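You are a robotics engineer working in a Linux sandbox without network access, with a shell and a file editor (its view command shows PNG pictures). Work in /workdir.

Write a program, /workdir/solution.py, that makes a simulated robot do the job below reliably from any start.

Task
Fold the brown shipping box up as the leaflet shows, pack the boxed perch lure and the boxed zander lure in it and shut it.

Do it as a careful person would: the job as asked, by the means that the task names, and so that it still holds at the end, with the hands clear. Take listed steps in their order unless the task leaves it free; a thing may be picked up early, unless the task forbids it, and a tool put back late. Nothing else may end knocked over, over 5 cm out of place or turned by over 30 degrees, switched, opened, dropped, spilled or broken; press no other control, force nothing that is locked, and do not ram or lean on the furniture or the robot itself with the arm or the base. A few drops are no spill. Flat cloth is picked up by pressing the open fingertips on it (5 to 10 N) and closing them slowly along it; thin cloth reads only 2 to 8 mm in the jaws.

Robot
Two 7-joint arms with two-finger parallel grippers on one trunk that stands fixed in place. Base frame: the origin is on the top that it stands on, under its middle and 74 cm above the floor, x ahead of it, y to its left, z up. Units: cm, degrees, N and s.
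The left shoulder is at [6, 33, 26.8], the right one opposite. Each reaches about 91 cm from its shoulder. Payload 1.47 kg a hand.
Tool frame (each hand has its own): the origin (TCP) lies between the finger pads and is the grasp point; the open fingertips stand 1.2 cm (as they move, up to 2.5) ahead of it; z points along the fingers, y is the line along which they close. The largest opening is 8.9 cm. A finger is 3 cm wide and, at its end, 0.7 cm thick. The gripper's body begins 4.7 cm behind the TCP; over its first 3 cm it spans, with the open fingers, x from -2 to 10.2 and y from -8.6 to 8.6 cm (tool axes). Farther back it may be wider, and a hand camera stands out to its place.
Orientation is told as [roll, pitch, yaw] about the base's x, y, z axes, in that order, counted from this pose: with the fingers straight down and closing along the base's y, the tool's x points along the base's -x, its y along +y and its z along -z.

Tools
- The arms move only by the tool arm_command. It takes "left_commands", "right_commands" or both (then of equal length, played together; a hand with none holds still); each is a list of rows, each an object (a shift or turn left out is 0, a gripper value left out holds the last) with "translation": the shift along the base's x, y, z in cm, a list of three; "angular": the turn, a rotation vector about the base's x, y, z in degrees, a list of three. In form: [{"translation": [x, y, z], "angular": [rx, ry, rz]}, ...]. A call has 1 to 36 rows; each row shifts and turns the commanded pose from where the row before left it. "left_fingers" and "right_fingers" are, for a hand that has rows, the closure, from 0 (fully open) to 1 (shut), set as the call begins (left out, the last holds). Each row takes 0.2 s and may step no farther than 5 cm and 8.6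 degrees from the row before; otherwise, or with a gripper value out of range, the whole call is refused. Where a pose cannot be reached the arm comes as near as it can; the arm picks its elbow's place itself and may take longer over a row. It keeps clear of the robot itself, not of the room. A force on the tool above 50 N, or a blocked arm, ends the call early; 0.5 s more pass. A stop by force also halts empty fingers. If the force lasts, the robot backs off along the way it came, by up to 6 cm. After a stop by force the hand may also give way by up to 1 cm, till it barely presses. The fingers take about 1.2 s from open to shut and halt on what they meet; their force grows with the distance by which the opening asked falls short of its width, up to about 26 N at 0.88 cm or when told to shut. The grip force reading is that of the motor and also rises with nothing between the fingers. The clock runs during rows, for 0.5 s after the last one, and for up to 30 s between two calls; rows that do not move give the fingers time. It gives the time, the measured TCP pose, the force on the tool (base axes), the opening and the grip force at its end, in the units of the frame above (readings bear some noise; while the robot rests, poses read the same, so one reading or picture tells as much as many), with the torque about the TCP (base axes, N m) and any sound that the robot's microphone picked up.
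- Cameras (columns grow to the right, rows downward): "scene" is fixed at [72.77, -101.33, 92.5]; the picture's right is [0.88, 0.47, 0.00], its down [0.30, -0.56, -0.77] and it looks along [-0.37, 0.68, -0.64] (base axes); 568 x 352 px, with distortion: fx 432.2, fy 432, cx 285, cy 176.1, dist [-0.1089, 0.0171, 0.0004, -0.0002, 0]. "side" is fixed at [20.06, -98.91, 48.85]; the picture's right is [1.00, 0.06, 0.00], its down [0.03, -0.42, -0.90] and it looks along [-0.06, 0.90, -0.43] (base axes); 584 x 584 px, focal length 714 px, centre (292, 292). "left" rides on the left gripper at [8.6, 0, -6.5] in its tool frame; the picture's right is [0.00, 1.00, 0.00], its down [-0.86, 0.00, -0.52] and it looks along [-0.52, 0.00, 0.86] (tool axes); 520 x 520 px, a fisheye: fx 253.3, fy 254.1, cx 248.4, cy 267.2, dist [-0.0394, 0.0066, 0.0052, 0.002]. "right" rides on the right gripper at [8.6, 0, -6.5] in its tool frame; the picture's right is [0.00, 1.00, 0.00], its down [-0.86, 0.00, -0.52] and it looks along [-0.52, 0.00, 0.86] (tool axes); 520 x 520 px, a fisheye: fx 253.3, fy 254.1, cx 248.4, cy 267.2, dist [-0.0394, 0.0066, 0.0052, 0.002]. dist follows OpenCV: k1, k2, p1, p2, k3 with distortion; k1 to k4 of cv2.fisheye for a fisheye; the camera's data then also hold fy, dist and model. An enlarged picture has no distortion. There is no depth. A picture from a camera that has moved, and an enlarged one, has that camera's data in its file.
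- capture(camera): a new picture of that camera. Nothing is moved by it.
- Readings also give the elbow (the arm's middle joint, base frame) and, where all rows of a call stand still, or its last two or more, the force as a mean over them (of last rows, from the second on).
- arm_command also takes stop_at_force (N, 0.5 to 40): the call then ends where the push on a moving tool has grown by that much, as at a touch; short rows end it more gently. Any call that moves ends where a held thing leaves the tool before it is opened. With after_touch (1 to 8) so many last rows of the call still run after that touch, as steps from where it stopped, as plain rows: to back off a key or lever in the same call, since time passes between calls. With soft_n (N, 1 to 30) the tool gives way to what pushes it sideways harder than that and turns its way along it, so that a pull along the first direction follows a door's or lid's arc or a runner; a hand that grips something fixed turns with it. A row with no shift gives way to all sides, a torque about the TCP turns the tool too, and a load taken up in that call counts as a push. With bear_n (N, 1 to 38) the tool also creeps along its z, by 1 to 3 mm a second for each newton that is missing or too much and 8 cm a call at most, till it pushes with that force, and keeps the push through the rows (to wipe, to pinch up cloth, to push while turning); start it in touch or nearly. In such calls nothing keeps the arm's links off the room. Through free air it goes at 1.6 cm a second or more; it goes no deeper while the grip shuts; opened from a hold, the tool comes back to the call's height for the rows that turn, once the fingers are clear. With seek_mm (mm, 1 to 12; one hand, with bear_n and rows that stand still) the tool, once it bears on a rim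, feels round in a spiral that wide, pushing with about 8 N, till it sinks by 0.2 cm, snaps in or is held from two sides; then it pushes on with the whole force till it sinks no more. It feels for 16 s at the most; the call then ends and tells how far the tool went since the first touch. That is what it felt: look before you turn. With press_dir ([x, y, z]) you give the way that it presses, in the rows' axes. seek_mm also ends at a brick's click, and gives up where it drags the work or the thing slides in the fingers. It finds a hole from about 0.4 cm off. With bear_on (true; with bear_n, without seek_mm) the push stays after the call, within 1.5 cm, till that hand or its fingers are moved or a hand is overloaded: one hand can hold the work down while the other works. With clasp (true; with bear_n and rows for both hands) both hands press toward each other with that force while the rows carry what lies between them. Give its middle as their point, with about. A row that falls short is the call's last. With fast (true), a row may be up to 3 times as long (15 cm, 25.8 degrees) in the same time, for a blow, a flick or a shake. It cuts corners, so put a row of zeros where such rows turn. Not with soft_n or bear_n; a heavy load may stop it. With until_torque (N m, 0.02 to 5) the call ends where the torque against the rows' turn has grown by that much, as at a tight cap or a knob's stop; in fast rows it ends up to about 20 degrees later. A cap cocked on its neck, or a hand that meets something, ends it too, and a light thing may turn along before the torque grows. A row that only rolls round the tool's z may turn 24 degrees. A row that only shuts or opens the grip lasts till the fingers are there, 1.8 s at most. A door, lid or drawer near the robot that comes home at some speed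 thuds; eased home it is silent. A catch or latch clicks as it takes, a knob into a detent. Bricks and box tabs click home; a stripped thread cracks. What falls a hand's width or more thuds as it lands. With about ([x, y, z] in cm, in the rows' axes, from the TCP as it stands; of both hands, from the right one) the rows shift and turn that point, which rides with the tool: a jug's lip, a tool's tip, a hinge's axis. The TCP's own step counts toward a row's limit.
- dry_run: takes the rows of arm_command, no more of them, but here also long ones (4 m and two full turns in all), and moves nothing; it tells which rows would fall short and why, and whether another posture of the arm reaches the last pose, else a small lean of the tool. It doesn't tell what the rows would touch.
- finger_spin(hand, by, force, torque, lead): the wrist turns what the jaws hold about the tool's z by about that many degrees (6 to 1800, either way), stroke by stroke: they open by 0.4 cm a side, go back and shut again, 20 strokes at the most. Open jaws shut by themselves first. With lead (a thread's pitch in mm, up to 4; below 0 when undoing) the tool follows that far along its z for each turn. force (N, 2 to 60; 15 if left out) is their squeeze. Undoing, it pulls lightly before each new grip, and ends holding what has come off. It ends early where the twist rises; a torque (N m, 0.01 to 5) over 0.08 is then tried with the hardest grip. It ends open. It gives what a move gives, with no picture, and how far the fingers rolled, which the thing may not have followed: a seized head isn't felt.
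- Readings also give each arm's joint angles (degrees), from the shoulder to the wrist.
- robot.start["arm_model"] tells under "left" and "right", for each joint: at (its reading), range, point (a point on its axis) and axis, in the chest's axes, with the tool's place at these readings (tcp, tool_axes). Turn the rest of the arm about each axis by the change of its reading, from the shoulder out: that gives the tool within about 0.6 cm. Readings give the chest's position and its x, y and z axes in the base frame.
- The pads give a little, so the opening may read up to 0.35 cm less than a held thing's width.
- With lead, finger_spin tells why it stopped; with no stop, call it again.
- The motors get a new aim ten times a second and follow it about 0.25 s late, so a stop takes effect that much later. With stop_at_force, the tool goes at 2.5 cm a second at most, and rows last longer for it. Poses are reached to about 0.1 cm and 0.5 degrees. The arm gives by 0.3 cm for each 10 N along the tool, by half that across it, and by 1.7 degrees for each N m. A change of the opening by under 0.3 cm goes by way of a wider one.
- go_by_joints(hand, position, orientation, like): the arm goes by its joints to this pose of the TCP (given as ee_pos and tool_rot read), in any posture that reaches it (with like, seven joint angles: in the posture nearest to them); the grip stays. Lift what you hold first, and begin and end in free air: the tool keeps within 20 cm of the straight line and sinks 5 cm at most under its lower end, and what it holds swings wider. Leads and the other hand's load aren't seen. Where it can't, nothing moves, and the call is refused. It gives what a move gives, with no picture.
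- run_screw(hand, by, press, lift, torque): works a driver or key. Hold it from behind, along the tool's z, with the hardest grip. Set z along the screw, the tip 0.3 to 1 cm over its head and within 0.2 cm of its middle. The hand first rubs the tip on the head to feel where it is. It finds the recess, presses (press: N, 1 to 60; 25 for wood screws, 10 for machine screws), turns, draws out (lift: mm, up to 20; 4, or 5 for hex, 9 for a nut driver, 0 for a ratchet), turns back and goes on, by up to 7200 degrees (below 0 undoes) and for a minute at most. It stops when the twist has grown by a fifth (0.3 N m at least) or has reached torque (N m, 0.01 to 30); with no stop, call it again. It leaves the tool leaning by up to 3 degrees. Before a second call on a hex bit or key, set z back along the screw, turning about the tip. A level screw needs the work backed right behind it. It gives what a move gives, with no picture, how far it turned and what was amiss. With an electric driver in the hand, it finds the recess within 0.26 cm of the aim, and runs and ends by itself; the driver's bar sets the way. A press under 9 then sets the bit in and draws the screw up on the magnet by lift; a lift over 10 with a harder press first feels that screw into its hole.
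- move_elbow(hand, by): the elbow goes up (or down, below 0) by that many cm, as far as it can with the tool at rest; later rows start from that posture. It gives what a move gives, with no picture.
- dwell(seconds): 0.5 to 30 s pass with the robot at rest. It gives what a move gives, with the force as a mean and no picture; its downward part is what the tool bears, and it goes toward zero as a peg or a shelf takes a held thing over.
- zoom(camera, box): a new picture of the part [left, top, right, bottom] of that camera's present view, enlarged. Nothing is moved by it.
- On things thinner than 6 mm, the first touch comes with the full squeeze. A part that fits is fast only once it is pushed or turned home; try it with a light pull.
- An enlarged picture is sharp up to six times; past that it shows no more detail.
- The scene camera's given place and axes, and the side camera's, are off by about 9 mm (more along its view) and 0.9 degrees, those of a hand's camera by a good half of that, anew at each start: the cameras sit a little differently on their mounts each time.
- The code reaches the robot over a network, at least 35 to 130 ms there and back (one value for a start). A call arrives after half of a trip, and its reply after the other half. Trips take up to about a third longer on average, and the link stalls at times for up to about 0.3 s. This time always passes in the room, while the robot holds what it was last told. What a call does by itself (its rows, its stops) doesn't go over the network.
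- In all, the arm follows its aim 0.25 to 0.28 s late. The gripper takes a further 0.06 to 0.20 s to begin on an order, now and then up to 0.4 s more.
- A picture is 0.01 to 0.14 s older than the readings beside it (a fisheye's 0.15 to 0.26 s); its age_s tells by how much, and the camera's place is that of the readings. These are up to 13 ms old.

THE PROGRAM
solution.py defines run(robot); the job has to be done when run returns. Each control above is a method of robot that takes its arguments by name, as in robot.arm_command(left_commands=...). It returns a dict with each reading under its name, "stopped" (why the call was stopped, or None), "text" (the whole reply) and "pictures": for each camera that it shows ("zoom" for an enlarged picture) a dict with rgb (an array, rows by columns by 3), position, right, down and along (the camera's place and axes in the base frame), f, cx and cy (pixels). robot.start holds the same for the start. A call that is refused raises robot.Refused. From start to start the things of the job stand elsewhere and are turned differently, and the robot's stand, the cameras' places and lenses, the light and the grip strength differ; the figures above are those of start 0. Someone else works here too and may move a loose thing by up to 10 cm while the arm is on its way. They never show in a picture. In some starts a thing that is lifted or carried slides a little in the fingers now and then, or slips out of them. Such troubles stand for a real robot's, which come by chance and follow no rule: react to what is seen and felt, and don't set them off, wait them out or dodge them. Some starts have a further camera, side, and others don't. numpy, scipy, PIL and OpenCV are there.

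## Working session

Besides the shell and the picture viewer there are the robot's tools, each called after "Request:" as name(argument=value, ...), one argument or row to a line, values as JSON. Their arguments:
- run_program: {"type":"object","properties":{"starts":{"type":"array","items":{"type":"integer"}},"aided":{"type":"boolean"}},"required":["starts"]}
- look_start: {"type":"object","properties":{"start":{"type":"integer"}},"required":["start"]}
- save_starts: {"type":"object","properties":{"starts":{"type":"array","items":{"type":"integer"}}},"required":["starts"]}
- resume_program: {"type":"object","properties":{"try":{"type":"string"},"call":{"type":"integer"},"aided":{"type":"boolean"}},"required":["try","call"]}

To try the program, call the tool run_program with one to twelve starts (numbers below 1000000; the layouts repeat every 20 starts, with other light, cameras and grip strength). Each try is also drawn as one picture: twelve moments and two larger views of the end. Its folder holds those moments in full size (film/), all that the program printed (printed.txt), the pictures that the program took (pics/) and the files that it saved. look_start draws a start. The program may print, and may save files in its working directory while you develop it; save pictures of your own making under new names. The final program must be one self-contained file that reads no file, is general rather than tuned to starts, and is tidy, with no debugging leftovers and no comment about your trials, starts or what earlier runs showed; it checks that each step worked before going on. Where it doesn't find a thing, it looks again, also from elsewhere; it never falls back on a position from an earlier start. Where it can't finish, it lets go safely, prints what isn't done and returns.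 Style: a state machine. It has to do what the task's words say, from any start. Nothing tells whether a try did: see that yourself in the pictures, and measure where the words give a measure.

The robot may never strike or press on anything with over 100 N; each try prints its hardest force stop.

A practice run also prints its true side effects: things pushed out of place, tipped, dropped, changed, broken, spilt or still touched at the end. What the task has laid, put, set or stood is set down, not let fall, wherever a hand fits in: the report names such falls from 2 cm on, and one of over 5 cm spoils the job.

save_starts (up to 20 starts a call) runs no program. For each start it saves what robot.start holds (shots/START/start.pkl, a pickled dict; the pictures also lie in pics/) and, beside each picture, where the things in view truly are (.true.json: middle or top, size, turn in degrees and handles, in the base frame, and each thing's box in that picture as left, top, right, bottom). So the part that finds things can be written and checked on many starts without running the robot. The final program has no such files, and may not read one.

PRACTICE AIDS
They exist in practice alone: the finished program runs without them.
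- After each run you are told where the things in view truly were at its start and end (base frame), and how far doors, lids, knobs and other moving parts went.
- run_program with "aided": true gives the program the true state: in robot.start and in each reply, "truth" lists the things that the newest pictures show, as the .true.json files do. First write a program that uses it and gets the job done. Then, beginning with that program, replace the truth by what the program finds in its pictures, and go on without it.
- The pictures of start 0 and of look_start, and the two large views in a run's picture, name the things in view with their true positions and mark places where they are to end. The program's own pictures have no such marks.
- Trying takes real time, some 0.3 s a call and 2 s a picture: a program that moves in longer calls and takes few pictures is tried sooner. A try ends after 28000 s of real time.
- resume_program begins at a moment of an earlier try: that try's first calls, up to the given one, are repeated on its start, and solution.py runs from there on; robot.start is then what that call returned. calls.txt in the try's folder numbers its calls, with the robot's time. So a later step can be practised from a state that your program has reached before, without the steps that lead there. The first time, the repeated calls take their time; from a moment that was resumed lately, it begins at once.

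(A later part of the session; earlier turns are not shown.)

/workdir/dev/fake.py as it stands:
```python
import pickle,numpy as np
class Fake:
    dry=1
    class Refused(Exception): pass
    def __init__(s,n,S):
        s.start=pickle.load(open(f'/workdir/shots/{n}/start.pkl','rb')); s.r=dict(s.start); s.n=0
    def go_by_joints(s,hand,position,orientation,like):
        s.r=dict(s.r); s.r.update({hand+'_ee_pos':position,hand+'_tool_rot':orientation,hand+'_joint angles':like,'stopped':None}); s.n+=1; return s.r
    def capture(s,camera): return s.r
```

```bash
cd /workdir/dev; cat hook.py; cat x5.py; cat build.sh; cat ../tmp/d15.txt
```

```text
import pickle, time, os
np.set_printoptions(precision=1, suppress=True, linewidth=200)
CHEAT = True
NAMES = {'lid flap': 'flap', 'right lid wing': 'right wing', 'left lid wing': 'left wing'}
def short(n): return n if n in ('lid', 'flap') else ''.join(w[0] for w in n.split())
class Spy:
    def __init__(s, robot):
        s.r, s.start, s.Refused, s.truth, s.n, s.job, s.clock = robot, robot.start, robot.Refused, {}, 0, None, 0
        s.log = open('log.txt', 'w'); s.note(robot.start); s.last = robot.start; s.looks = 0; s.frame = np.eye(4)
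    def note(s, r):
        s.clock = r.get('clock', s.clock)
        for t in r.get('truth') or []:
            n = t['name'].replace('brown shipping box ', ''); s.truth[NAMES.get(n, n)] = t
    def say(s, *a): print(f'{s.n:3d} {s.clock:5.0f}', *a, file=s.log, flush=True)
    def angles(s): return {n: t['now'] for n, t in s.truth.items() if 'now' in t}
    def place(s, n='brown shipping box'): t = s.truth[n]; return vec(*t['centre'][:2], t['yaw'])
    def __getattr__(s, tool):
        def call(**k):
            before = s.last
            try: r = getattr(s.r, tool)(**k)
            except s.Refused as e: s.n += 1; s.say(tool, 'REFUSED', e, *[f'{a}={np.round(v, 1).tolist()}' for a, v in k.items() if a in ('position', 'orientation', 'like')]); s.refused = k; raise
            s.n += 1; s.note(r)
            if tool in ('arm_command', 'go_by_joints', 'dwell'):
                hs = [h for h in SIDE if h + '_commands' in k or k.get('hand') == h or tool == 'dwell']; out = ''
                frame = np.linalg.inv(s.frame); s.last = r
                for h in SIDE:
                    F = frame[:3, :3] @ vec(*r[h + '_force']); pose = shift(vec(*r[h + '_ee_pos']))
                    pose[:3, :3] = Rotation.from_euler('xyz', r[h + '_tool_rot'], degrees=True).as_matrix(); o = float(np.clip(r[h + '_opening'], 0, 8.9))
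                    tip = position(frame @ backed(pose @ FINGERS_DOWN, -tip_ahead(o)))
                    if h in hs and tool != 'dwell' or length(F) > 2.5: out += f' {h[0]}{"*" * (h in hs)} tip{tip} F{F} o{o:.1f}'
                    if tool == 'arm_command' and h in hs:
                        q0, q1 = vec(*before[h + '_joint angles']), vec(*r[h + '_joint angles']); way = [tool_pose(h, q0)]
                        for row in k[h + '_commands']: way.append(moved(way[-1], vec(*row['translation']), vec(*row.get('angular', [0, 0, 0]))))
                        if r['stopped']: way = [way[0], tool_pose(h, q1)]
                        dev = np.abs(follow(h, q0[None], way[::3] + way[-1:])[0, -1] - q1).max()
                        if dev > 6: out += f' DEV{dev:.0f} q{np.round(q1).astype(int)} mutual{ball_gaps(arm_balls(h, q0), arm_balls(OTHER[h], vec(*r[OTHER[h] + "_joint angles"])), slice(0, 12)).min():.1f}'
                    if tool == 'go_by_joints' and h in hs: out += f' q{np.round(r[h + "_joint angles"]).astype(int)} dq{np.abs(vec(*r[h + "_joint angles"]) - k["like"]).max():.0f}'
                extra = [l for l in r['text'].split('\n') if not l.startswith(('left_', 'right_', 'chest', 'clock', 'truth')) and len(l) < 400 and l.strip()]
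                s.say(tool[:3], *[f'{a}={k[a]}' for a in ('stop_at_force', 'bear_n') if a in k], out, r.get('heard') or '', *[e[:150] for e in extra[:4] if 'allow a turn' not in e] * (bool(r['stopped']) and 'as was asked' not in r['stopped'] or 'reach' in r['text']), '(touch)' * ('as was asked' in str(r['stopped'])))
            if tool == 'dry_run' and 'fall short' in r['text']: s.say('dry_run', r['text'][:500])
            return r
        return call
def watched(robot):
    spy = Spy(robot); job = spy.job = Job(spy); look, measure, prepare, find = job.eyes.look, job.eyes.measure, job.prepare, job.eyes.find
    def state():
        lures = ' '.join(f'{n[0]}{np.round(spy.truth[k]["centre"], 1).tolist()}{spy.truth[k]["yaw"]:.0f}' for n in ('perch', 'zander') if (k := f'boxed {n} lure') in spy.truth and job.step and job.step.lure)
        return f'{spy.place()} ' + ' '.join(f'{short(n)}={a:.0f}' for n, a in sorted(spy.angles().items()) if abs(a) > 1.5) + ' ' + lures if 'brown shipping box' in spy.truth else ''
    def my_look(*cameras):
        P = look(*cameras); spy.looks += 1
        shots = [(p.hand, {k: (cv2.imencode('.png', np.asarray(v))[1] if k == 'rgb' else v) for k, v in p.shot.items()}) for p in P]
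        pickle.dump(dict(shots=shots, reading={k: v for k, v in job.hands.reading.items() if k != 'pictures'}, truth=dict(spy.truth), errors=dict(job.eyes.errors), colour=job.eyes.table_colour,
                         box=job.box and (job.box.place, dict(job.box.angles)), step=job.step and job.step.name, call=spy.n, carrier=job.carrier), open(f'look{spy.looks:03d}.pkl', 'wb'))
        spy.say(f'look{spy.looks}', state()); return P
    def my_measure(thing, P, states):
        got, lead = measure(thing, P, states); true = spy.angles(); off = max(abs(got.angles[n] - true.get(n, got.angles[n])) for n in states[0])
        line = 'measure ' + ' '.join(f'{short(n)} {got.angles[n]:.0f}/{true.get(n, np.nan):.0f}' for n in states[0]) + f' lead {lead:.0f}' + ' OFF' * (off > 8); spy.say(line)
        if off > 8: print('   ', line)
        return got, lead
    def my_find(thing, P):
        got = find(thing, P); n = 'brown shipping box' if thing.shape is BLANK else f'boxed {thing.name} lure'
        if n not in spy.truth: spy.say('find', thing.name, got and got.place, 'no truth'); return got
        true = replace(thing, place=spy.place(n), level=0 if thing.shape is BLANK else spy.truth[n]['centre'][2] - 1)
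        if got is None: spy.say('LOST', thing.name, 'true quality %.2f %d' % job.eyes.quality(true, P)); bad = True
        else:
            e = wrap(got.place - true.place); e[2] = e[2] if thing.shape is BLANK else (e[2] + 90) % 180 - 90; bad = length(e[:2]) > .6 or abs(e[2]) > 3
            spy.say('track', thing.name, 'moved', wrap(got.place - thing.place), 'error', e, f'{got.level - true.level:.1f}', 'quality %.2f %d' % job.eyes.quality(got, P), 'BIG' * bool(length(e[:2]) > .4 or abs(e[2]) > 1.6))
        if CHEAT and bad and thing.shape is CARD:
            spy.say('CHEATED'); true.place[2] = thing.place[2] + (true.place[2] - thing.place[2] + 90) % 180 - 90; return true
        return got
    def my_prepare(plan, thing):
        if plan:
            f = getattr(plan.recipe, 'func', plan.recipe).__name__
            rank = [i for i, r in enumerate(job.step.recipes) if r is plan.recipe] if job.step else ''
            line = f'PLAY {f} {job.step.name if job.step else ""} {rank} {plan.hands[0]} {"".join("!" if j[5] < 0 else "." for j in plan.joints)} at {thing.place} score {plan.score:.1f} cpu {time.process_time():.0f}'
            spy.say(line); spy.frame = thing.pose
        return prepare(plan, thing)
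    job.eyes.look, job.eyes.measure, job.prepare, job.eyes.find = my_look, my_measure, my_prepare, my_find
    if spy.clock > 5:
        search = job.eyes.search
        for c in ('left', 'right', 'scene'): job.hands.call('capture', camera=c)
        job.withdraw()
        def my_search(thing, *a): return search(thing.changed(**spy.angles()) if thing.shape is BLANK and job.box is None else thing, *a)
        job.eyes.search = my_search; job.hands.heard = 'click' * (spy.angles().get('wall top', 0) > 79)
        job.packed = {n for n in ('perch', 'zander') if f'boxed {n} lure' in spy.truth and length(spy.place(f'boxed {n} lure')[:2] - spy.place()[:2]) < 6}
    global print
    plain = print
    def print(*a, **k):
        if 'file' in k: return plain(*a, **k)
        if not str(a[0]).startswith('Done'): plain(spy.n, str(a[0])[:130], *a[1:])
        if str(a[0]).startswith(('Setback', 'Not', 'Cannot', 'The')): spy.say(*a)
    return spy, job
LIMIT = 8
def ADJUST(job): pass
def run(robot):
    spy, job = watched(robot); count = job.count; ADJUST(job)
    def limited(what, limit):
        if job.tries['recover'] + len(job.planner.failed) >= LIMIT: raise Stuck('dev limit')
        count(what, limit)
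    job.count = limited
    try: job.run(); job.eyes.look()
    except Exception:
        import traceback; spy.say(traceback.format_exc()); print('CRASH', traceback.format_exc()[-500:])
def ADJUST(job):
    job.stages = job.stages[5:7]
#!/bin/bash
cd /workdir; python3 - "$@" <<'P'
import sys,glob
open('solution.py','w').write('\n\n'.join(open(f).read().strip('\n')+'\n' for f in sorted(glob.glob('dev/src/*.py'))+sys.argv[1:]))
P
python3 -m py_compile solution.py && wc -l solution.py
```

```bash
cd /workdir; ps aux | grep python | head; ls -la tmp/d15.txt; cat dev/dry.py; cat dev/looks.py; cat dev/v5.py; ls runs | tail -20
```

```text
agent     9523  0.0  0.0   4320  2636 ?        S    06:59   0:00 grep python
-rw-r--r-- 1 agent agent 0 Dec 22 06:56 tmp/d15.txt
"""kinematic dry run of the whole job with oracle eyes"""
import os; os.environ['OMP_NUM_THREADS']=os.environ['OPENBLAS_NUM_THREADS']='1'
from offline import *
np.set_printoptions(precision=1,suppress=True,linewidth=160)
class Kin:
    class Refused(Exception): pass
    def __init__(s,n):
        s.start=pickle.load(open(f'/workdir/shots/{n}/start.pkl','rb')); s.q={h:vec(*s.start[h+'_joint angles']) for h in SIDE}
        s.cmd={h:tool_pose(h,s.q[h]) for h in SIDE}; s.o={h:8.9 for h in SIDE}; s.f={h:0 for h in SIDE}; s.t=0; s.job=None; s.worst={}; s.start=s.reply(); s.calls=0
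    def reply(s,text=''):
        r={'stopped':None,'text':text,'clock':s.t}
        for h in SIDE:
            r[h+'_ee_pos']=position(s.cmd[h]); r[h+'_tool_rot']=Rotation.from_matrix((s.cmd[h]@FINGERS_DOWN)[:3,:3]).as_euler('xyz',degrees=True)
            r[h+'_joint angles']=s.q[h]; r[h+'_opening']=s.o[h]; r[h+'_force']=[0,0,s.f[h]]
        return r
    def watch(s,together):
        b={h:arm_balls(h,s.q[h]) for h in SIDE}
        v={'mutual':mutual_room(b['left'],b['right'],together)}
        for k,f in(('own',lambda h:own_room(b[h])),('room',lambda h:s.job.room.clearance(b[h],True)),('joint',lambda h:joint_room(s.q[h]))): v[k]=min(f(h) for h in SIDE)
        for k in v:
            if s.t>15 and v[k]<s.worst.get(k,(9,))[0]: s.worst[k]=(round(float(v[k]),1),s.job.step.name if s.job.step else '-',together)
    def arm_command(s,**k):
        rows={h:k[h+'_commands'] for h in SIDE if h+'_commands' in k}; s.calls+=1
        for h in rows:
            s.f[h]=k.get('bear_n',0)
            if h+'_fingers' in k:
                w=8.9*(1-k[h+'_fingers']); s.o[h]=w if w>0 else {6.8:4.7,6.5:.9,2.6:.3,3.6:.3}.get(round(s.o[h],1),0)
        n=len(next(iter(rows.values()))); assert 0<n<=36
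        for i in range(n):
            for h in rows:
                t,a=vec(*rows[h][i]['translation']),vec(*rows[h][i].get('angular',[0,0,0])); assert length(t)<=5 and length(a)<=8.6
                if length(t)+length(a)==0: continue
                s.cmd[h]=moved(s.cmd[h],t,a); q=follow(h,s.q[h][None],[s.cmd[h]])[0,0]
                if q[0]==180 or joint_room(q)<-1.5: print('   SHORT',h,s.q[h],q,t,a,i,n); s.cmd[h]=tool_pose(h,s.q[h]); return s.reply('out of reach')
                s.q[h]=q
            s.t+=max(.2,length(t)/2.5 if 'stop_at_force' in k else 0)
            if i%3==0: s.watch(True)
        s.t+=.7; return s.reply()
    def go_by_joints(s,hand,position,orientation,like):
        pose=shift(vec(*position)); pose[:3,:3]=Rotation.from_euler('xyz',orientation,degrees=True).as_matrix(); s.cmd[hand]=pose@FINGERS_DOWN; s.calls+=1
        q=follow(hand,vec(*like)[None],[s.cmd[hand]])[0,0]; s.t+=1+abs(q-s.q[hand]).max()/60
        for s.q[hand] in np.linspace(s.q[hand],q,12): s.watch(False)
        s.f[hand]=0; return s.reply()
    def dry_run(s,**k): return {'text':''}
    def dwell(s,seconds): s.t+=seconds; s.calls+=1; return s.reply()
def dry(n):
    R=Kin(n); job=R.job=Job(R); M=pickle.load(open(f'/workdir/tmp/room{n}.pkl','rb')); T=survey.truth(n); e=job.eyes; pics=[0]
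    def look(*c): R.t+=.5; pics[0]+=len(c) or 2; return []
    def search(thing,P,allowed=True):
        if thing.shape is BOARD: t=T['order board']; return [thing.changed(vec(*t['centre'][:2],t['yaw']))]
        return [thing.changed(M['box'])]
    def find(thing,P):
        if thing.shape is CARD and thing.place is job.board.place: t=T[f'boxed {thing.name} lure']; return thing.changed(vec(*t['centre'][:2],t['yaw']))
        return thing
    def chart(room,eyes,P,box,board):
        for k in ('off_table','tall','low','walls'): setattr(room,k,M[k])
    e.look=look; e.search=search; e.learn_table_colour=lambda P:0; e.fit=lambda t,*a,**k:t; e.measure=lambda t,*a:(t,99); e.find=find; job.hands.heard='click'; e.quality=lambda *a:(1,100); S.chart=chart
    play=job.prepare; t0=time.process_time(); log=[]
    def logged(plan,thing):
        if plan: 
            f=getattr(plan.recipe,'func',plan.recipe).__name__
            log.append((f"{f.split('_')[0].upper()}" if f in('slide_box','drag_blank') else ''.join(w[0] for w in job.step.name.split()[2:]) if f!='pick_case' else 'pick')+':'+plan.hands[0][0]+'!'*int(sum(j[5]<0 for j in plan.joints)))
        return play(plan,thing)
    job.prepare=logged; rel=job.relocate
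    def relocate(*a):
        r=rel(*a); log[-1]+=str(tuple(np.round(wrap(job.box.place)).astype(int).tolist())).replace(' ',''); return r
    job.relocate=relocate
    S.print=lambda *a:None if str(a[0]).startswith('Done') else log.append('<<'+str(a[0])+'>>')
    job.run()
    print(n,f'cpu {time.process_time()-t0:.0f}s robot {R.t:.0f}s calls {R.calls} pics {pics[0]}',' '.join(log),'\n    ',{k:v for k,v in R.worst.items() if v[0]<-.3},flush=True)
    return job
if __name__=='__main__':
    for n in map(int,sys.argv[1:]): dry(n)
import os; os.environ['OMP_NUM_THREADS']=os.environ['OPENBLAS_NUM_THREADS']='1'
from offline import *
import re
np.set_printoptions(precision=1,suppress=True,linewidth=200)
class Rb:
    def __init__(s,r): s.start=r
def load(d,n):
    L=pickle.load(open(f'/workdir/runs/{d}/look{n:03d}.pkl','rb')); hands=Hands(Rb(L['reading'])); eyes=Eyes(hands,None)
    eyes.errors=dict(L['errors']); eyes.table_colour=L['colour']
    P=[Picture({**s,'rgb':cv2.imdecode(s['rgb'],1)},h,hands,eyes) for h,s in L['shots']]
    T=L['truth']; t=T['brown shipping box']; true=Thing('box',BLANK,vec(*t['centre'][:2],t['yaw']),angles={k:v['now'] for k,v in T.items() if 'now' in v})
    believed=L['box'] and Thing('box',BLANK,L['box'][0],angles=L['box'][1])
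    return eyes,P,true,believed,L
def inspections(pat):
    for f in sorted(glob.glob(f'/workdir/runs/{pat}/log.txt')):
        lines=open(f).read().split('\n')
        for a,b in zip(lines,lines[1:]):
            if ' measure ' in b and ' look' in a: yield f.split('/')[-2],int(re.search(r'look(\d+)',a)[1]),b.split('measure')[1]
def sheet(ims,fn='/workdir/tmp/a.png',cols=2):
    while len(ims)%cols: ims.append(ims[0]*0)
    cv2.imwrite(fn,np.vstack([np.hstack(ims[i:i+cols]) for i in range(0,len(ims),cols)]))
if __name__=='__main__':
    for d,n,m in inspections('05[34]*'):
        v=re.findall(r'(-?\d+)/(-?\d+)',m)
        if any(abs(int(a)-int(b))>7 for a,b in v): print(d,n,m)
from offline import *
ims=[]
for n in map(int,sys.argv[1:]):
    hands,room,eyes,P=survey_setup(n); T=survey.truth(n); tb=true_box(T)
    box=eyes.search(Thing('box',BLANK),P)
    box=eyes.fit(box,P,learn=True,reaches=(.7,.4,.4,.3))
    board=eyes.search(Thing('box',BOARD),P,~box.footprint(1))
    chart(room,eyes,P,box,board); ev=eyes.evidence('box',P,0)
    pickle.dump(dict(box=box.place,board=board.place,**{k:getattr(room,k) for k in ('off_table','tall','low','walls')}),open(f'/workdir/tmp/room{n}.pkl','wb'))
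    im=np.stack([(ev+1)*60+30]*3,-1); im[room.off_table<0,1]+=70; im[room.low<0,0]+=100; im[room.tall<0,2]+=120; im[room.walls<0]*=(1.5,.4,1.5)
    im=cv2.resize(np.clip(im,0,255).astype('u1')[::-1,::-1],None,fx=2,fy=2,interpolation=cv2.INTER_NEAREST); cv2.putText(im,str(n),(5,20),0,.7,(255,255,255),2); ims.append(im)
while len(ims)%4: ims.append(ims[0]*0)
cv2.imwrite('/workdir/tmp/a.png',np.vstack([np.hstack(ims[i:i+4]) for i in range(0,len(ims),4)]))
047_start15
048_start15
049_start0
049_start10
049_start15
049_start5
050_start0
050_start10
050_start5
051_start15
052_start15
053_start0
053_start10
053_start15
053_start5
054_start0
054_start15
054_start17
054_start9
055_start17
```

```bash
cd /workdir; dev/build.sh dev/hook.py dev/x5.py; cat dev/offline.py; cd dev; (nohup python3 dry.py 5 16 13 19 17 12 > ../tmp/dA.txt 2>&1 &) ; sleep 1; cat ../tmp/d15.txt
```

```text
2044 solution.py
import sys,json,glob,pickle,time,importlib,numpy as np,cv2
sys.path.insert(0,'/workdir/dev')
import survey
src='\n\n'.join(open(f).read() for f in sorted(glob.glob('/workdir/dev/src/*.py')))
open('/workdir/tmp/S.py','w').write(src); sys.path.insert(0,'/workdir/tmp')
import S
from S import *
from fake import Fake
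def survey_setup(n):
    """pictures of the survey run with a stand-in for the readings"""
    R=Fake(n,S); hands=Hands(R); room=Room(hands); eyes=Eyes(hands,room)
    P=[(k,p) for k,p in survey.pics(n) if not k.startswith('000')]
    out=[]
    for i,(pt,d,lean) in enumerate((((33,19,29),(1,0,0),0),((30,15,29),(-.9,-.44,0),-28))):
        r=dict(R.start)
        for h in SIDE:
            pose=finger(vec(*pt)*(1,SIDE[h],1),unit(vec(*d)*(1,SIDE[h],1)),lean)
            r[h+'_ee_pos']=position(pose); r[h+'_tool_rot']=Rotation.from_matrix((pose@FINGERS_DOWN)[:3,:3]).as_euler('xyz',degrees=True); r[h+'_joint angles']=joints_for(h,pose,35,1)
        hands.reading=r
        for k,p in P[2*i:2*i+2]: out.append(Picture(p,k[4:],hands,eyes))
    eyes.learn_table_colour(out)
    return hands,room,eyes,out
def draw(picture,things,s=1):
    im=np.clip(np.asarray(picture.shot['rgb'])[:,:,::-1]*1.4,0,255).astype('u1'); im[picture.clear==0]//=2; im[picture.clear==0,0]+=60
    im=cv2.resize(im,None,fx=s,fy=s,interpolation=cv2.INTER_CUBIC)
    for t in things:
        e=Edges(t,picture,0.35); a=e.agreement()
        for p,k,o in zip(e.pixels+e.rim[:,None]*e.normals,a,e.outward):
            cv2.circle(im,tuple(np.round((p+.5)*s-.5).astype(int).tolist()),1,((0,255,0) if o else (255,255,0)) if k>0 else (0,0,255),-1)
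    return im
def true_box(T):
    b=T['brown shipping box']; c=vec(*b['centre'][:2]); yaw=b['yaw']; num=den=0
    for name,(u,v) in {'left side':(-12.45,0),'right side':(12.45,0),'inner wall':(0,-16.45),'lid':(0,18.9),'lid flap':(0,27.7)}.items():
        t=T.get('brown shipping box '+name)
        if t and t['centre'][2]<0.3:
            d=vec(*t['centre'][:2])-c; w=u*u+v*v; num+=w*wrap(math.degrees(math.atan2(d[1],d[0])-math.atan2(v,u))-yaw); den+=w
    return vec(*c,yaw+(num/den if den else 0))
15 cpu 209s robot 832s calls 295 pics 93 ls:r rs:l lfei:r SLIDE:r(42,3,-35) lbei:l rfei:r rbei:l fw:r SLIDE:l(27,-9,-65) rw:r lw:l f:l bw:l pick:l pl:l pick:l zl:l SLIDE:l(36,-12,-5) l:l <<The box is folded, packed and shut.>> 
     {}
```

Request:
run_program(
  starts=[20,21,22,23,25,27,29,30,33,34,36,38],
  aided=true,
)

```text
start 20: the program ran to its end; ended at 246 s after 144 calls; force stops 0; side effects: none; picture: runs/056_start20/film.png
truly, at the start (base frame, cm): brown shipping box middle [17.8, -16.6, 0.2], turned 180.0 degrees; boxed perch lure middle [24.7, 21.2, 1.9], turned 1.0 degrees; brown shipping box inside top [17.8, -16.7, 0.3], turned 180.0 degrees; boxed zander lure middle [24.5, 29.7, 1.9], turned 1.0 degrees; boxed roach lure middle [24.4, 38.3, 1.9], turned 1.0 degrees; order board middle [24.6, 28.9, 0.6], turned 1.0 degrees; brown shipping box left front ear middle [30.3, -7.3, 0.2], turned to -0.0 degrees (shut 90.0, open 0.0); brown shipping box left side middle [30.2, -16.6, 0.2], turned to -0.0 degrees (shut 90.0, open 0.0); brown shipping box left back ear middle [30.2, -25.9, 0.2], turned to 0.0 degrees (shut 90.0, open 0.0); brown shipping box front wall middle [17.8, -6.8, 0.2], turned to -0.0 degrees (shut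 90.0, open 0.0); brown shipping box wall top middle [17.8, -3.5, 0.2], turned to 0.0 degrees (shut 90.0, open 0.0); brown shipping box inner wall middle [17.8, -0.1, 0.2], turned to 0.0 degrees (shut 90.0, open 0.0); brown shipping box back wall middle [17.7, -26.3, 0.2], turned to -0.0 degrees (shut 90.0, open 0.0); brown shipping box left lid wing middle [28.9, -35.8, 0.2], turned to 0.0 degrees (shut 90.0, open 0.0)
truly, at the end (base frame, cm): brown shipping box middle [30.2, -13.0, 0.2], turned 172.0 degrees; boxed perch lure middle [24.8, 21.2, 1.9], turned 1.0 degrees; brown shipping box inside top [30.2, -13.2, 0.3], turned 172.0 degrees; boxed zander lure middle [24.5, 29.8, 1.9], turned 1.0 degrees; order board middle [24.6, 29.0, 0.6], turned 1.0 degrees; boxed roach lure middle [24.4, 38.3, 1.9], turned 1.0 degrees; brown shipping box inner wall middle [32.6, 3.3, 0.2], turned to -0.0 degrees (shut 90.0, open 0.0); brown shipping box wall top middle [32.1, 0.0, 0.2], turned to 0.5 degrees (shut 90.0, open 0.0); brown shipping box right front ear middle [19.2, -2.0, 0.2], turned to 0.0 degrees (shut 90.0, open 0.0); brown shipping box front wall middle [31.6, -3.4, 0.2], turned to 0.0 degrees (shut 90.0, open 0.0); brown shipping box left front ear middle [43.8, -5.6, 0.2], turned to 0.1 degrees (shut 90.0, open 0.0); brown shipping box right side middle [17.8, -11.2, 0.2], turned to 0.1 degrees (shut 90.0, open 0.0); brown shipping box left side middle [42.5, -14.8, 0.2], turned to 0.1 degrees (shut 90.0, open 0.0)
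truly, parts that move: brown shipping box left front ear turns from 90 (shut) to 0 (open) degrees: -0 at the start, -0 to 0.1 on the way, 0.1 at the end; brown shipping box left side turns from 90 (shut) to 0 (open) degrees: -0 at the start, -0 to 0.1 on the way, 0.1 at the end; brown shipping box left back ear turns from 90 (shut) to 0 (open) degrees: 0 at the start, 0 to 0.1 on the way, 0.1 at the end; brown shipping box front wall turns from 90 (shut) to 0 (open) degrees: -0 at the start, -0 to -0 on the way, 0 at the end; brown shipping box wall top turns from 90 (shut) to 0 (open) degrees: 0 at the start, 0 to 0.5 on the way, 0.5 at the end; brown shipping box inner wall turns from 90 (shut) to 0 (open) degrees: 0 at the start, 0 to 0 on the way, -0 at the end; brown shipping box back wall turns from 90 (shut) to 0 (open) degrees: -0 at the start, -0 to -0 on the way, 0 at the end; brown shipping box left lid wing turns from 90 (shut) to 0 (open) degrees: 0 at the start, 0 to 0 on the way, 0 at the end
45 Setback: the left hand cannot go there.
51 Setback: the left hand cannot go there.
56 Setback: the left hand cannot go there.
61 Setback: the left hand cannot go there.
66 Setback: the left hand cannot go there.
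71 Setback: the left hand cannot go there.
119 Setback: the left hand cannot go there.
126 Setback: the left hand cannot go there.
132 Setback: the left hand cannot go there.
132 Cannot go on: dev limit.
141 Not done: pack the perch lure; pack the zander lure.

start 21: the program ran to its end; ended at 64 s after 48 calls; force stops 0; side effects: none; picture: runs/056_start21/film.png
truly, at the start (base frame, cm): brown shipping box middle [24.9, -8.4, 0.2], turned 80.0 degrees; boxed perch lure middle [29.8, 30.1, 1.9], turned 174.0 degrees; brown shipping box inside top [24.7, -8.4, 0.3], turned 80.0 degrees; boxed zander lure middle [28.9, 21.6, 1.9], turned 174.0 degrees; brown shipping box inner wall middle [41.1, -11.3, 0.2], turned to -0.0 degrees (shut 90.0, open 0.0); brown shipping box wall top middle [37.8, -10.7, 0.2], turned to -0.0 degrees (shut 90.0, open 0.0); brown shipping box front wall middle [34.5, -10.1, 0.2], turned to -0.0 degrees (shut 90.0, open 0.0); brown shipping box right front ear middle [36.2, 2.2, 0.2], turned to -0.0 degrees (shut 90.0, open 0.0); brown shipping box left front ear middle [31.8, -22.3, 0.2], turned to -0.0 degrees (shut 90.0, open 0.0); brown shipping box right side middle [27.1, 3.9, 0.2], turned to -0.0 degrees (shut 90.0, open 0.0); order board middle [29.0, 22.4, 0.6], turned 174.0 degrees; brown shipping box left side middle [22.7, -20.6, 0.2], turned to -0.0 degrees (shut 90.0, open 0.0); boxed roach lure middle [28.0, 13.0, 1.9], turned 174.0 degrees; brown shipping box back wall middle [15.3, -6.6, 0.2], turned to -0.0 degrees (shut 90.0, open 0.0); brown shipping box right back ear middle [18.0, 5.5, 0.2], turned to 0.0 degrees (shut 90.0, open 0.0); brown shipping box left back ear middle [13.6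, -19.0, 0.2], turned to 0.0 degrees (shut 90.0, open 0.0)
truly, at the end (base frame, cm): brown shipping box middle [24.9, -8.4, 0.2], turned 80.0 degrees; boxed perch lure middle [29.8, 30.1, 1.9], turned 174.0 degrees; brown shipping box inside top [24.7, -8.4, 0.3], turned 80.0 degrees; boxed zander lure middle [28.9, 21.6, 1.9], turned 174.0 degrees; boxed roach lure middle [28.0, 13.0, 1.9], turned 174.0 degrees; order board middle [29.0, 22.4, 0.6], turned 174.0 degrees; brown shipping box front wall middle [34.5, -10.1, 0.2], turned to -0.0 degrees (shut 90.0, open 0.0); brown shipping box left front ear middle [31.8, -22.3, 0.2], turned to -0.0 degrees (shut 90.0, open 0.0); brown shipping box wall top middle [37.8, -10.7, 0.2], turned to -0.0 degrees (shut 90.0, open 0.0); brown shipping box left side middle [22.7, -20.6, 0.2], turned to -0.0 degrees (shut 90.0, open 0.0); brown shipping box inner wall middle [41.1, -11.3, 0.2], turned to -0.0 degrees (shut 90.0, open 0.0); brown shipping box right side middle [27.1, 3.9, 0.2], turned to -0.0 degrees (shut 90.0, open 0.0); brown shipping box right front ear middle [36.2, 2.2, 0.2], turned to -0.0 degrees (shut 90.0, open 0.0); brown shipping box right back ear middle [18.0, 5.5, 0.2], turned to 0.0 degrees (shut 90.0, open 0.0); brown shipping box left back ear middle [13.6, -19.0, 0.2], turned to 0.0 degrees (shut 90.0, open 0.0); brown shipping box back wall middle [15.3, -6.6, 0.2], turned to -0.0 degrees (shut 90.0, open 0.0)
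truly, parts that move: brown shipping box inner wall turns from 90 (shut) to 0 (open) degrees: -0 at the start, -0 to -0 on the way, -0 at the end; brown shipping box wall top turns from 90 (shut) to 0 (open) degrees: -0 at the start, -0 to -0 on the way, -0 at the end; brown shipping box front wall turns from 90 (shut) to 0 (open) degrees: -0 at the start, -0 to -0 on the way, -0 at the end; brown shipping box right front ear turns from 90 (shut) to 0 (open) degrees: -0 at the start, -0 to -0 on the way, -0 at the end; brown shipping box left front ear turns from 90 (shut) to 0 (open) degrees: -0 at the start, -0 to -0 on the way, -0 at the end; brown shipping box right side turns from 90 (shut) to 0 (open) degrees: -0 at the start, -0 to -0 on the way, -0 at the end; brown shipping box left side turns from 90 (shut) to 0 (open) degrees: -0 at the start, -0 to -0 on the way, -0 at the end; brown shipping box back wall turns from 90 (shut) to 0 (open) degrees: -0 at the start, -0 to -0 on the way, -0 at the end
13 Setback: no hand can be brought to look there.
17 Setback: no hand can be brought to look there.
21 Setback: no hand can be brought to look there.
25 Setback: no hand can be brought to look there.
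29 Setback: no hand can be brought to look there.
33 Setback: no hand can be brought to look there.
37 Setback: no hand can be brought to look there.
41 Setback: no hand can be brought to look there.
45 Cannot go on: dev limit.
45 Not done: pack the perch lure; pack the zander lure.

start 22: the program ran to its end; ended at 390 s after 228 calls; force stops 1, the hardest at 50 N; side effects: none; picture: runs/056_start22/film.png
truly, at the start (base frame, cm): brown shipping box middle [21.5, -2.6, 0.2], turned 113.0 degrees; boxed perch lure middle [18.7, 31.3, 1.9], turned -89.0 degrees; brown shipping box inside top [21.3, -2.7, 0.3], turned 113.0 degrees; boxed zander lure middle [27.3, 31.3, 1.9], turned -89.0 degrees; boxed roach lure middle [35.9, 31.4, 1.9], turned -89.0 degrees; brown shipping box inner wall middle [36.6, 3.9, 0.2], turned to 0.0 degrees (shut 90.0, open 0.0); brown shipping box wall top middle [33.5, 2.6, 0.2], turned to 0.0 degrees (shut 90.0, open 0.0); order board middle [26.5, 31.3, 0.6], turned -89.0 degrees; brown shipping box front wall middle [30.4, 1.2, 0.2], turned to -0.0 degrees (shut 90.0, open 0.0); brown shipping box left front ear middle [34.9, -10.4, 0.2], turned to -0.0 degrees (shut 90.0, open 0.0); brown shipping box right front ear middle [25.1, 12.5, 0.2], turned to -0.0 degrees (shut 90.0, open 0.0); brown shipping box left side middle [26.4, -14.1, 0.2], turned to -0.0 degrees (shut 90.0, open 0.0); brown shipping box right side middle [16.6, 8.8, 0.2], turned to -0.0 degrees (shut 90.0, open 0.0)
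truly, at the end (base frame, cm): brown shipping box middle [38.5, 2.9, 0.2], turned 113.0 degrees; boxed perch lure middle [18.7, 31.3, 1.9], turned -89.0 degrees; brown shipping box inside top [38.3, 2.8, 0.3], turned 113.0 degrees; boxed zander lure middle [27.3, 31.3, 1.9], turned -89.0 degrees; order board middle [26.5, 31.3, 0.6], turned -89.0 degrees; boxed roach lure middle [35.9, 31.4, 1.9], turned -89.0 degrees; brown shipping box right back ear middle [25.1, 10.8, 0.2], turned to 0.2 degrees (shut 90.0, open 0.0); brown shipping box right side middle [33.7, 14.4, 0.2], turned to 0.2 degrees (shut 90.0, open 0.0); brown shipping box right lid wing middle [16.4, 5.8, 0.2], turned to 0.0 degrees (shut 90.0, open 0.0); brown shipping box right front ear middle [42.2, 18.0, 0.2], turned to 0.0 degrees (shut 90.0, open 0.0); brown shipping box back wall middle [29.5, -0.8, 0.2], turned to 0.0 degrees (shut 90.0, open 0.0); brown shipping box lid middle [21.0, -4.4, 0.2], turned to -0.0 degrees (shut 90.0, open 0.0); brown shipping box front wall middle [47.4, 6.7, 0.2], turned to -0.0 degrees (shut 90.0, open 0.0); brown shipping box lid flap middle [12.9, -7.8, 0.2], turned to 0.0 degrees (shut 90.0, open 0.0); brown shipping box wall top middle [50.6, 8.0, 0.2], turned to 0.0 degrees (shut 90.0, open 0.0); shipping box leaflet middle [-19.5, 13.2, 13.3], turned 95.0 degrees
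truly, parts that move: brown shipping box inner wall turns from 90 (shut) to 0 (open) degrees: 0 at the start, 0 to 0 on the way, -0 at the end; brown shipping box wall top turns from 90 (shut) to 0 (open) degrees: 0 at the start, 0 to 0 on the way, 0 at the end; brown shipping box front wall turns from 90 (shut) to 0 (open) degrees: -0 at the start, -0 to -0 on the way, -0 at the end; brown shipping box left front ear turns from 90 (shut) to 0 (open) degrees: -0 at the start, -0 to -0 on the way, 0 at the end; brown shipping box right front ear turns from 90 (shut) to 0 (open) degrees: -0 at the start, -0 to -0 on the way, 0 at the end; brown shipping box left side turns from 90 (shut) to 0 (open) degrees: -0 at the start, -0 to 0.3 on the way, 0.3 at the end; brown shipping box right side turns from 90 (shut) to 0 (open) degrees: -0 at the start, -0 to 0.2 on the way, 0.2 at the end; brown shipping box right back ear turns from 90 (shut) to 0 (open) degrees: 0 at the start, 0 to 0.2 on the way, 0.2 at the end
37 Setback: the left hand cannot go there.
52 Setback: the left hand cannot go there.
76 Setback: stopped in row 3 (right hand): the force on the tool passed its limit at 50 N (the readings are from after the stop); the
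131 Setback: the left hand cannot go there.
141 Setback: the left hand cannot go there.
164 Setback: the left hand cannot go there.
187 Setback: the left hand cannot go there.
205 Setback: the left hand cannot go there.
217 Cannot go on: dev limit.
225 Not done: pack the perch lure; pack the zander lure.

start 23: the program ran to its end; ended at 187 s after 122 calls; force stops 0; side effects: none; picture: runs/056_start23/film.png
truly, at the start (base frame, cm): brown shipping box middle [23.5, -15.1, 0.2], turned 160.0 degrees; boxed perch lure middle [27.2, 36.1, 1.9], turned 164.0 degrees; brown shipping box inside top [23.5, -15.2, 0.3], turned 160.0 degrees; boxed zander lure middle [24.8, 27.9, 1.9], turned 164.0 degrees; brown shipping box left front ear middle [38.4, -10.6, 0.2], turned to -0.0 degrees (shut 90.0, open 0.0); brown shipping box inner wall middle [29.1, 0.4, 0.2], turned to 0.0 degrees (shut 90.0, open 0.0); order board middle [25.0, 28.6, 0.6], turned 164.0 degrees; brown shipping box wall top middle [28.0, -2.7, 0.2], turned to 0.0 degrees (shut 90.0, open 0.0); brown shipping box left side middle [35.3, -19.3, 0.2], turned to -0.0 degrees (shut 90.0, open 0.0); brown shipping box front wall middle [26.8, -5.9, 0.2], turned to -0.0 degrees (shut 90.0, open 0.0); boxed roach lure middle [22.3, 19.6, 1.9], turned 164.0 degrees; brown shipping box left back ear middle [32.1, -28.0, 0.2], turned to 0.0 degrees (shut 90.0, open 0.0)
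truly, at the end (base frame, cm): brown shipping box middle [29.9, -12.5, 0.2], turned 159.0 degrees; boxed perch lure middle [27.0, 35.8, 1.9], turned 163.0 degrees; brown shipping box inside top [29.9, -12.6, 0.3], turned 159.0 degrees; boxed zander lure middle [24.8, 27.9, 1.9], turned 164.0 degrees; order board middle [25.0, 28.6, 0.6], turned 164.0 degrees; boxed roach lure middle [22.3, 19.6, 1.9], turned 164.0 degrees; brown shipping box inner wall middle [36.0, 2.8, 0.2], turned to 0.0 degrees (shut 90.0, open 0.0); brown shipping box right front ear middle [21.7, 0.7, 0.2], turned to 0.0 degrees (shut 90.0, open 0.0); brown shipping box wall top middle [34.7, -0.3, 0.2], turned to 0.0 degrees (shut 90.0, open 0.0); brown shipping box front wall middle [33.5, -3.4, 0.2], turned to 0.0 degrees (shut 90.0, open 0.0)
truly, parts that move: brown shipping box left front ear turns from 90 (shut) to 0 (open) degrees: -0 at the start, -0 to -0 on the way, 0 at the end; brown shipping box inner wall turns from 90 (shut) to 0 (open) degrees: 0 at the start, 0 to 0 on the way, 0 at the end; brown shipping box wall top turns from 90 (shut) to 0 (open) degrees: 0 at the start, 0 to 0 on the way, 0 at the end; brown shipping box left side turns from 90 (shut) to 0 (open) degrees: -0 at the start, -0 to 0.2 on the way, 0.2 at the end; brown shipping box front wall turns from 90 (shut) to 0 (open) degrees: -0 at the start, -0 to -0 on the way, 0 at the end; brown shipping box left back ear turns from 90 (shut) to 0 (open) degrees: 0 at the start, 0 to 0.2 on the way, 0.2 at the end; brown shipping box right front ear turns from 90 (shut) to 0 (open) degrees: -0 at the start, -0 to -0 on the way, 0 at the end; brown shipping box back wall turns from 90 (shut) to 0 (open) degrees: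 -0 at the start, -0 to -0 on the way, 0 at the end
30 Setback: the left hand cannot go there.
36 Setback: the left hand cannot go there.
81 Setback: the left hand cannot go there.
87 Setback: the left hand cannot go there.
92 Setback: the left hand cannot go there.
97 Setback: the left hand cannot go there.
102 Setback: the left hand cannot go there.
107 Setback: the left hand cannot go there.
119 Cannot go on: dev limit.
119 Not done: pack the perch lure; pack the zander lure.

start 25: the program ran to its end; ended at 57 s after 45 calls; force stops 0; side effects: none; picture: runs/056_start25/film.png
truly, at the start (base frame, cm): brown shipping box middle [9.3, -15.2, 0.2], turned -4.0 degrees; boxed perch lure middle [10.5, -51.1, 1.9], turned -87.0 degrees; brown shipping box inside top [9.3, -15.0, 0.3], turned -4.0 degrees; boxed zander lure middle [19.1, -50.7, 1.9], turned -87.0 degrees; shipping box leaflet middle [52.6, -19.8, 13.3], turned -91.0 degrees; order board middle [18.3, -50.7, 0.6], turned -87.0 degrees; brown shipping box right back ear middle [22.3, -6.8, 0.2], turned to 0.0 degrees (shut 90.0, open 0.0); brown shipping box right lid wing middle [21.7, 3.3, 0.2], turned to 0.0 degrees (shut 90.0, open 0.0); brown shipping box right side middle [21.8, -16.0, 0.2], turned to -0.0 degrees (shut 90.0, open 0.0); boxed roach lure middle [27.7, -50.2, 1.9], turned -87.0 degrees; brown shipping box right front ear middle [21.1, -25.3, 0.2], turned to -0.0 degrees (shut 90.0, open 0.0)
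truly, at the end (base frame, cm): brown shipping box middle [9.3, -15.2, 0.2], turned -4.0 degrees; boxed perch lure middle [10.5, -51.1, 1.9], turned -87.0 degrees; brown shipping box inside top [9.3, -15.0, 0.3], turned -4.0 degrees; boxed zander lure middle [19.1, -50.7, 1.9], turned -87.0 degrees; shipping box leaflet middle [52.6, -19.8, 13.3], turned -91.0 degrees; brown shipping box right side middle [21.8, -16.0, 0.2], turned to -0.0 degrees (shut 90.0, open 0.0); brown shipping box right back ear middle [22.3, -6.8, 0.2], turned to 0.0 degrees (shut 90.0, open 0.0); brown shipping box right front ear middle [21.1, -25.3, 0.2], turned to -0.0 degrees (shut 90.0, open 0.0); brown shipping box right lid wing middle [21.7, 3.3, 0.2], turned to 0.0 degrees (shut 90.0, open 0.0); brown shipping box lid flap middle [11.1, 12.4, 0.2], turned to -0.0 degrees (shut 90.0, open 0.0); brown shipping box back wall middle [10.0, -5.5, 0.2], turned to -0.0 degrees (shut 90.0, open 0.0); brown shipping box lid middle [10.6, 3.7, 0.2], turned to -0.0 degrees (shut 90.0, open 0.0); brown shipping box front wall middle [8.7, -24.9, 0.2], turned to -0.0 degrees (shut 90.0, open 0.0); brown shipping box wall top middle [8.5, -28.3, 0.2], turned to 0.0 degrees (shut 90.0, open 0.0); brown shipping box inner wall middle [8.2, -31.6, 0.2], turned to 0.0 degrees (shut 90.0, open 0.0)
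truly, parts that move: brown shipping box right back ear turns from 90 (shut) to 0 (open) degrees: 0 at the start, 0 to 0 on the way, 0 at the end; brown shipping box right lid wing turns from 90 (shut) to 0 (open) degrees: 0 at the start, 0 to 0 on the way, 0 at the end; brown shipping box right side turns from 90 (shut) to 0 (open) degrees: -0 at the start, -0 to -0 on the way, -0 at the end; brown shipping box right front ear turns from 90 (shut) to 0 (open) degrees: -0 at the start, -0 to -0 on the way, -0 at the end; brown shipping box lid flap turns from 90 (shut) to 0 (open) degrees: -0 at the start, -0 to -0 on the way, -0 at the end; brown shipping box lid turns from 90 (shut) to 0 (open) degrees: -0 at the start, -0 to -0 on the way, -0 at the end; brown shipping box front wall turns from 90 (shut) to 0 (open) degrees: -0 at the start, -0 to -0 on the way, -0 at the end; brown shipping box wall top turns from 90 (shut) to 0 (open) degrees: 0 at the start, 0 to 0 on the way, 0 at the end
10 Setback: no hand can be brought to look there.
14 Setback: no hand can be brought to look there.
18 Setback: no hand can be brought to look there.
22 Setback: no hand can be brought to look there.
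26 Setback: no hand can be brought to look there.
30 Setback: no hand can be brought to look there.
34 Setback: no hand can be brought to look there.
38 Setback: no hand can be brought to look there.
42 Cannot go on: dev limit.
42 Not done: pack the perch lure; pack the zander lure.

start 27: the program ran to its end; ended at 208 s after 128 calls; force stops 0; side effects: none; picture: runs/056_start27/film.png
truly, at the start (base frame, cm): brown shipping box middle [20.7, -6.1, 0.2], turned 74.0 degrees; boxed perch lure middle [19.2, 26.2, 1.9], turned -93.0 degrees; brown shipping box inside top [20.5, -6.1, 0.3], turned 74.0 degrees; boxed zander lure middle [27.8, 25.8, 1.9], turned -93.0 degrees; brown shipping box inner wall middle [36.4, -10.8, 0.2], turned to -0.0 degrees (shut 90.0, open 0.0); boxed roach lure middle [36.4, 25.4, 1.9], turned -93.0 degrees; brown shipping box wall top middle [33.2, -9.8, 0.2], turned to -0.0 degrees (shut 90.0, open 0.0); brown shipping box right front ear middle [33.1, 3.2, 0.2], turned to -0.0 degrees (shut 90.0, open 0.0); brown shipping box front wall middle [30.0, -8.9, 0.2], turned to -0.0 degrees (shut 90.0, open 0.0); order board middle [27.0, 25.8, 0.6], turned -93.0 degrees; brown shipping box right side middle [24.2, 5.8, 0.2], turned to -0.0 degrees (shut 90.0, open 0.0); brown shipping box left front ear middle [26.0, -20.7, 0.2], turned to -0.0 degrees (shut 90.0, open 0.0); brown shipping box left side middle [17.1, -18.1, 0.2], turned to -0.0 degrees (shut 90.0, open 0.0)
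truly, at the end (base frame, cm): brown shipping box middle [31.7, -14.6, 0.2], turned 71.0 degrees; boxed perch lure middle [19.2, 26.5, 1.9], turned -93.0 degrees; brown shipping box inside top [31.5, -14.6, 0.3], turned 71.0 degrees; boxed zander lure middle [27.8, 25.8, 1.9], turned -93.0 degrees; order board middle [27.0, 25.8, 0.6], turned -93.0 degrees; boxed roach lure middle [36.4, 25.4, 1.9], turned -93.0 degrees; brown shipping box right lid wing middle [17.1, 2.2, 0.2], turned to 0.1 degrees (shut 90.0, open 0.0); brown shipping box right back ear middle [26.9, 0.1, 0.2], turned to 0.2 degrees (shut 90.0, open 0.0); brown shipping box left front ear middle [36.4, -29.4, 0.2], turned to 0.0 degrees (shut 90.0, open 0.0); brown shipping box inner wall middle [47.2, -20.0, 0.2], turned to 0.0 degrees (shut 90.0, open 0.0); brown shipping box wall top middle [44.1, -18.9, 0.2], turned to 0.0 degrees (shut 90.0, open 0.0); brown shipping box right side middle [35.7, -2.9, 0.2], turned to 0.2 degrees (shut 90.0, open 0.0); brown shipping box front wall middle [40.9, -17.8, 0.2], turned to 0.0 degrees (shut 90.0, open 0.0); brown shipping box lid flap middle [5.5, -5.7, 0.2], turned to 0.0 degrees (shut 90.0, open 0.0); brown shipping box left side middle [27.6, -26.4, 0.2], turned to 0.2 degrees (shut 90.0, open 0.0); brown shipping box lid middle [13.8, -8.5, 0.2], turned to -0.0 degrees (shut 90.0, open 0.0)
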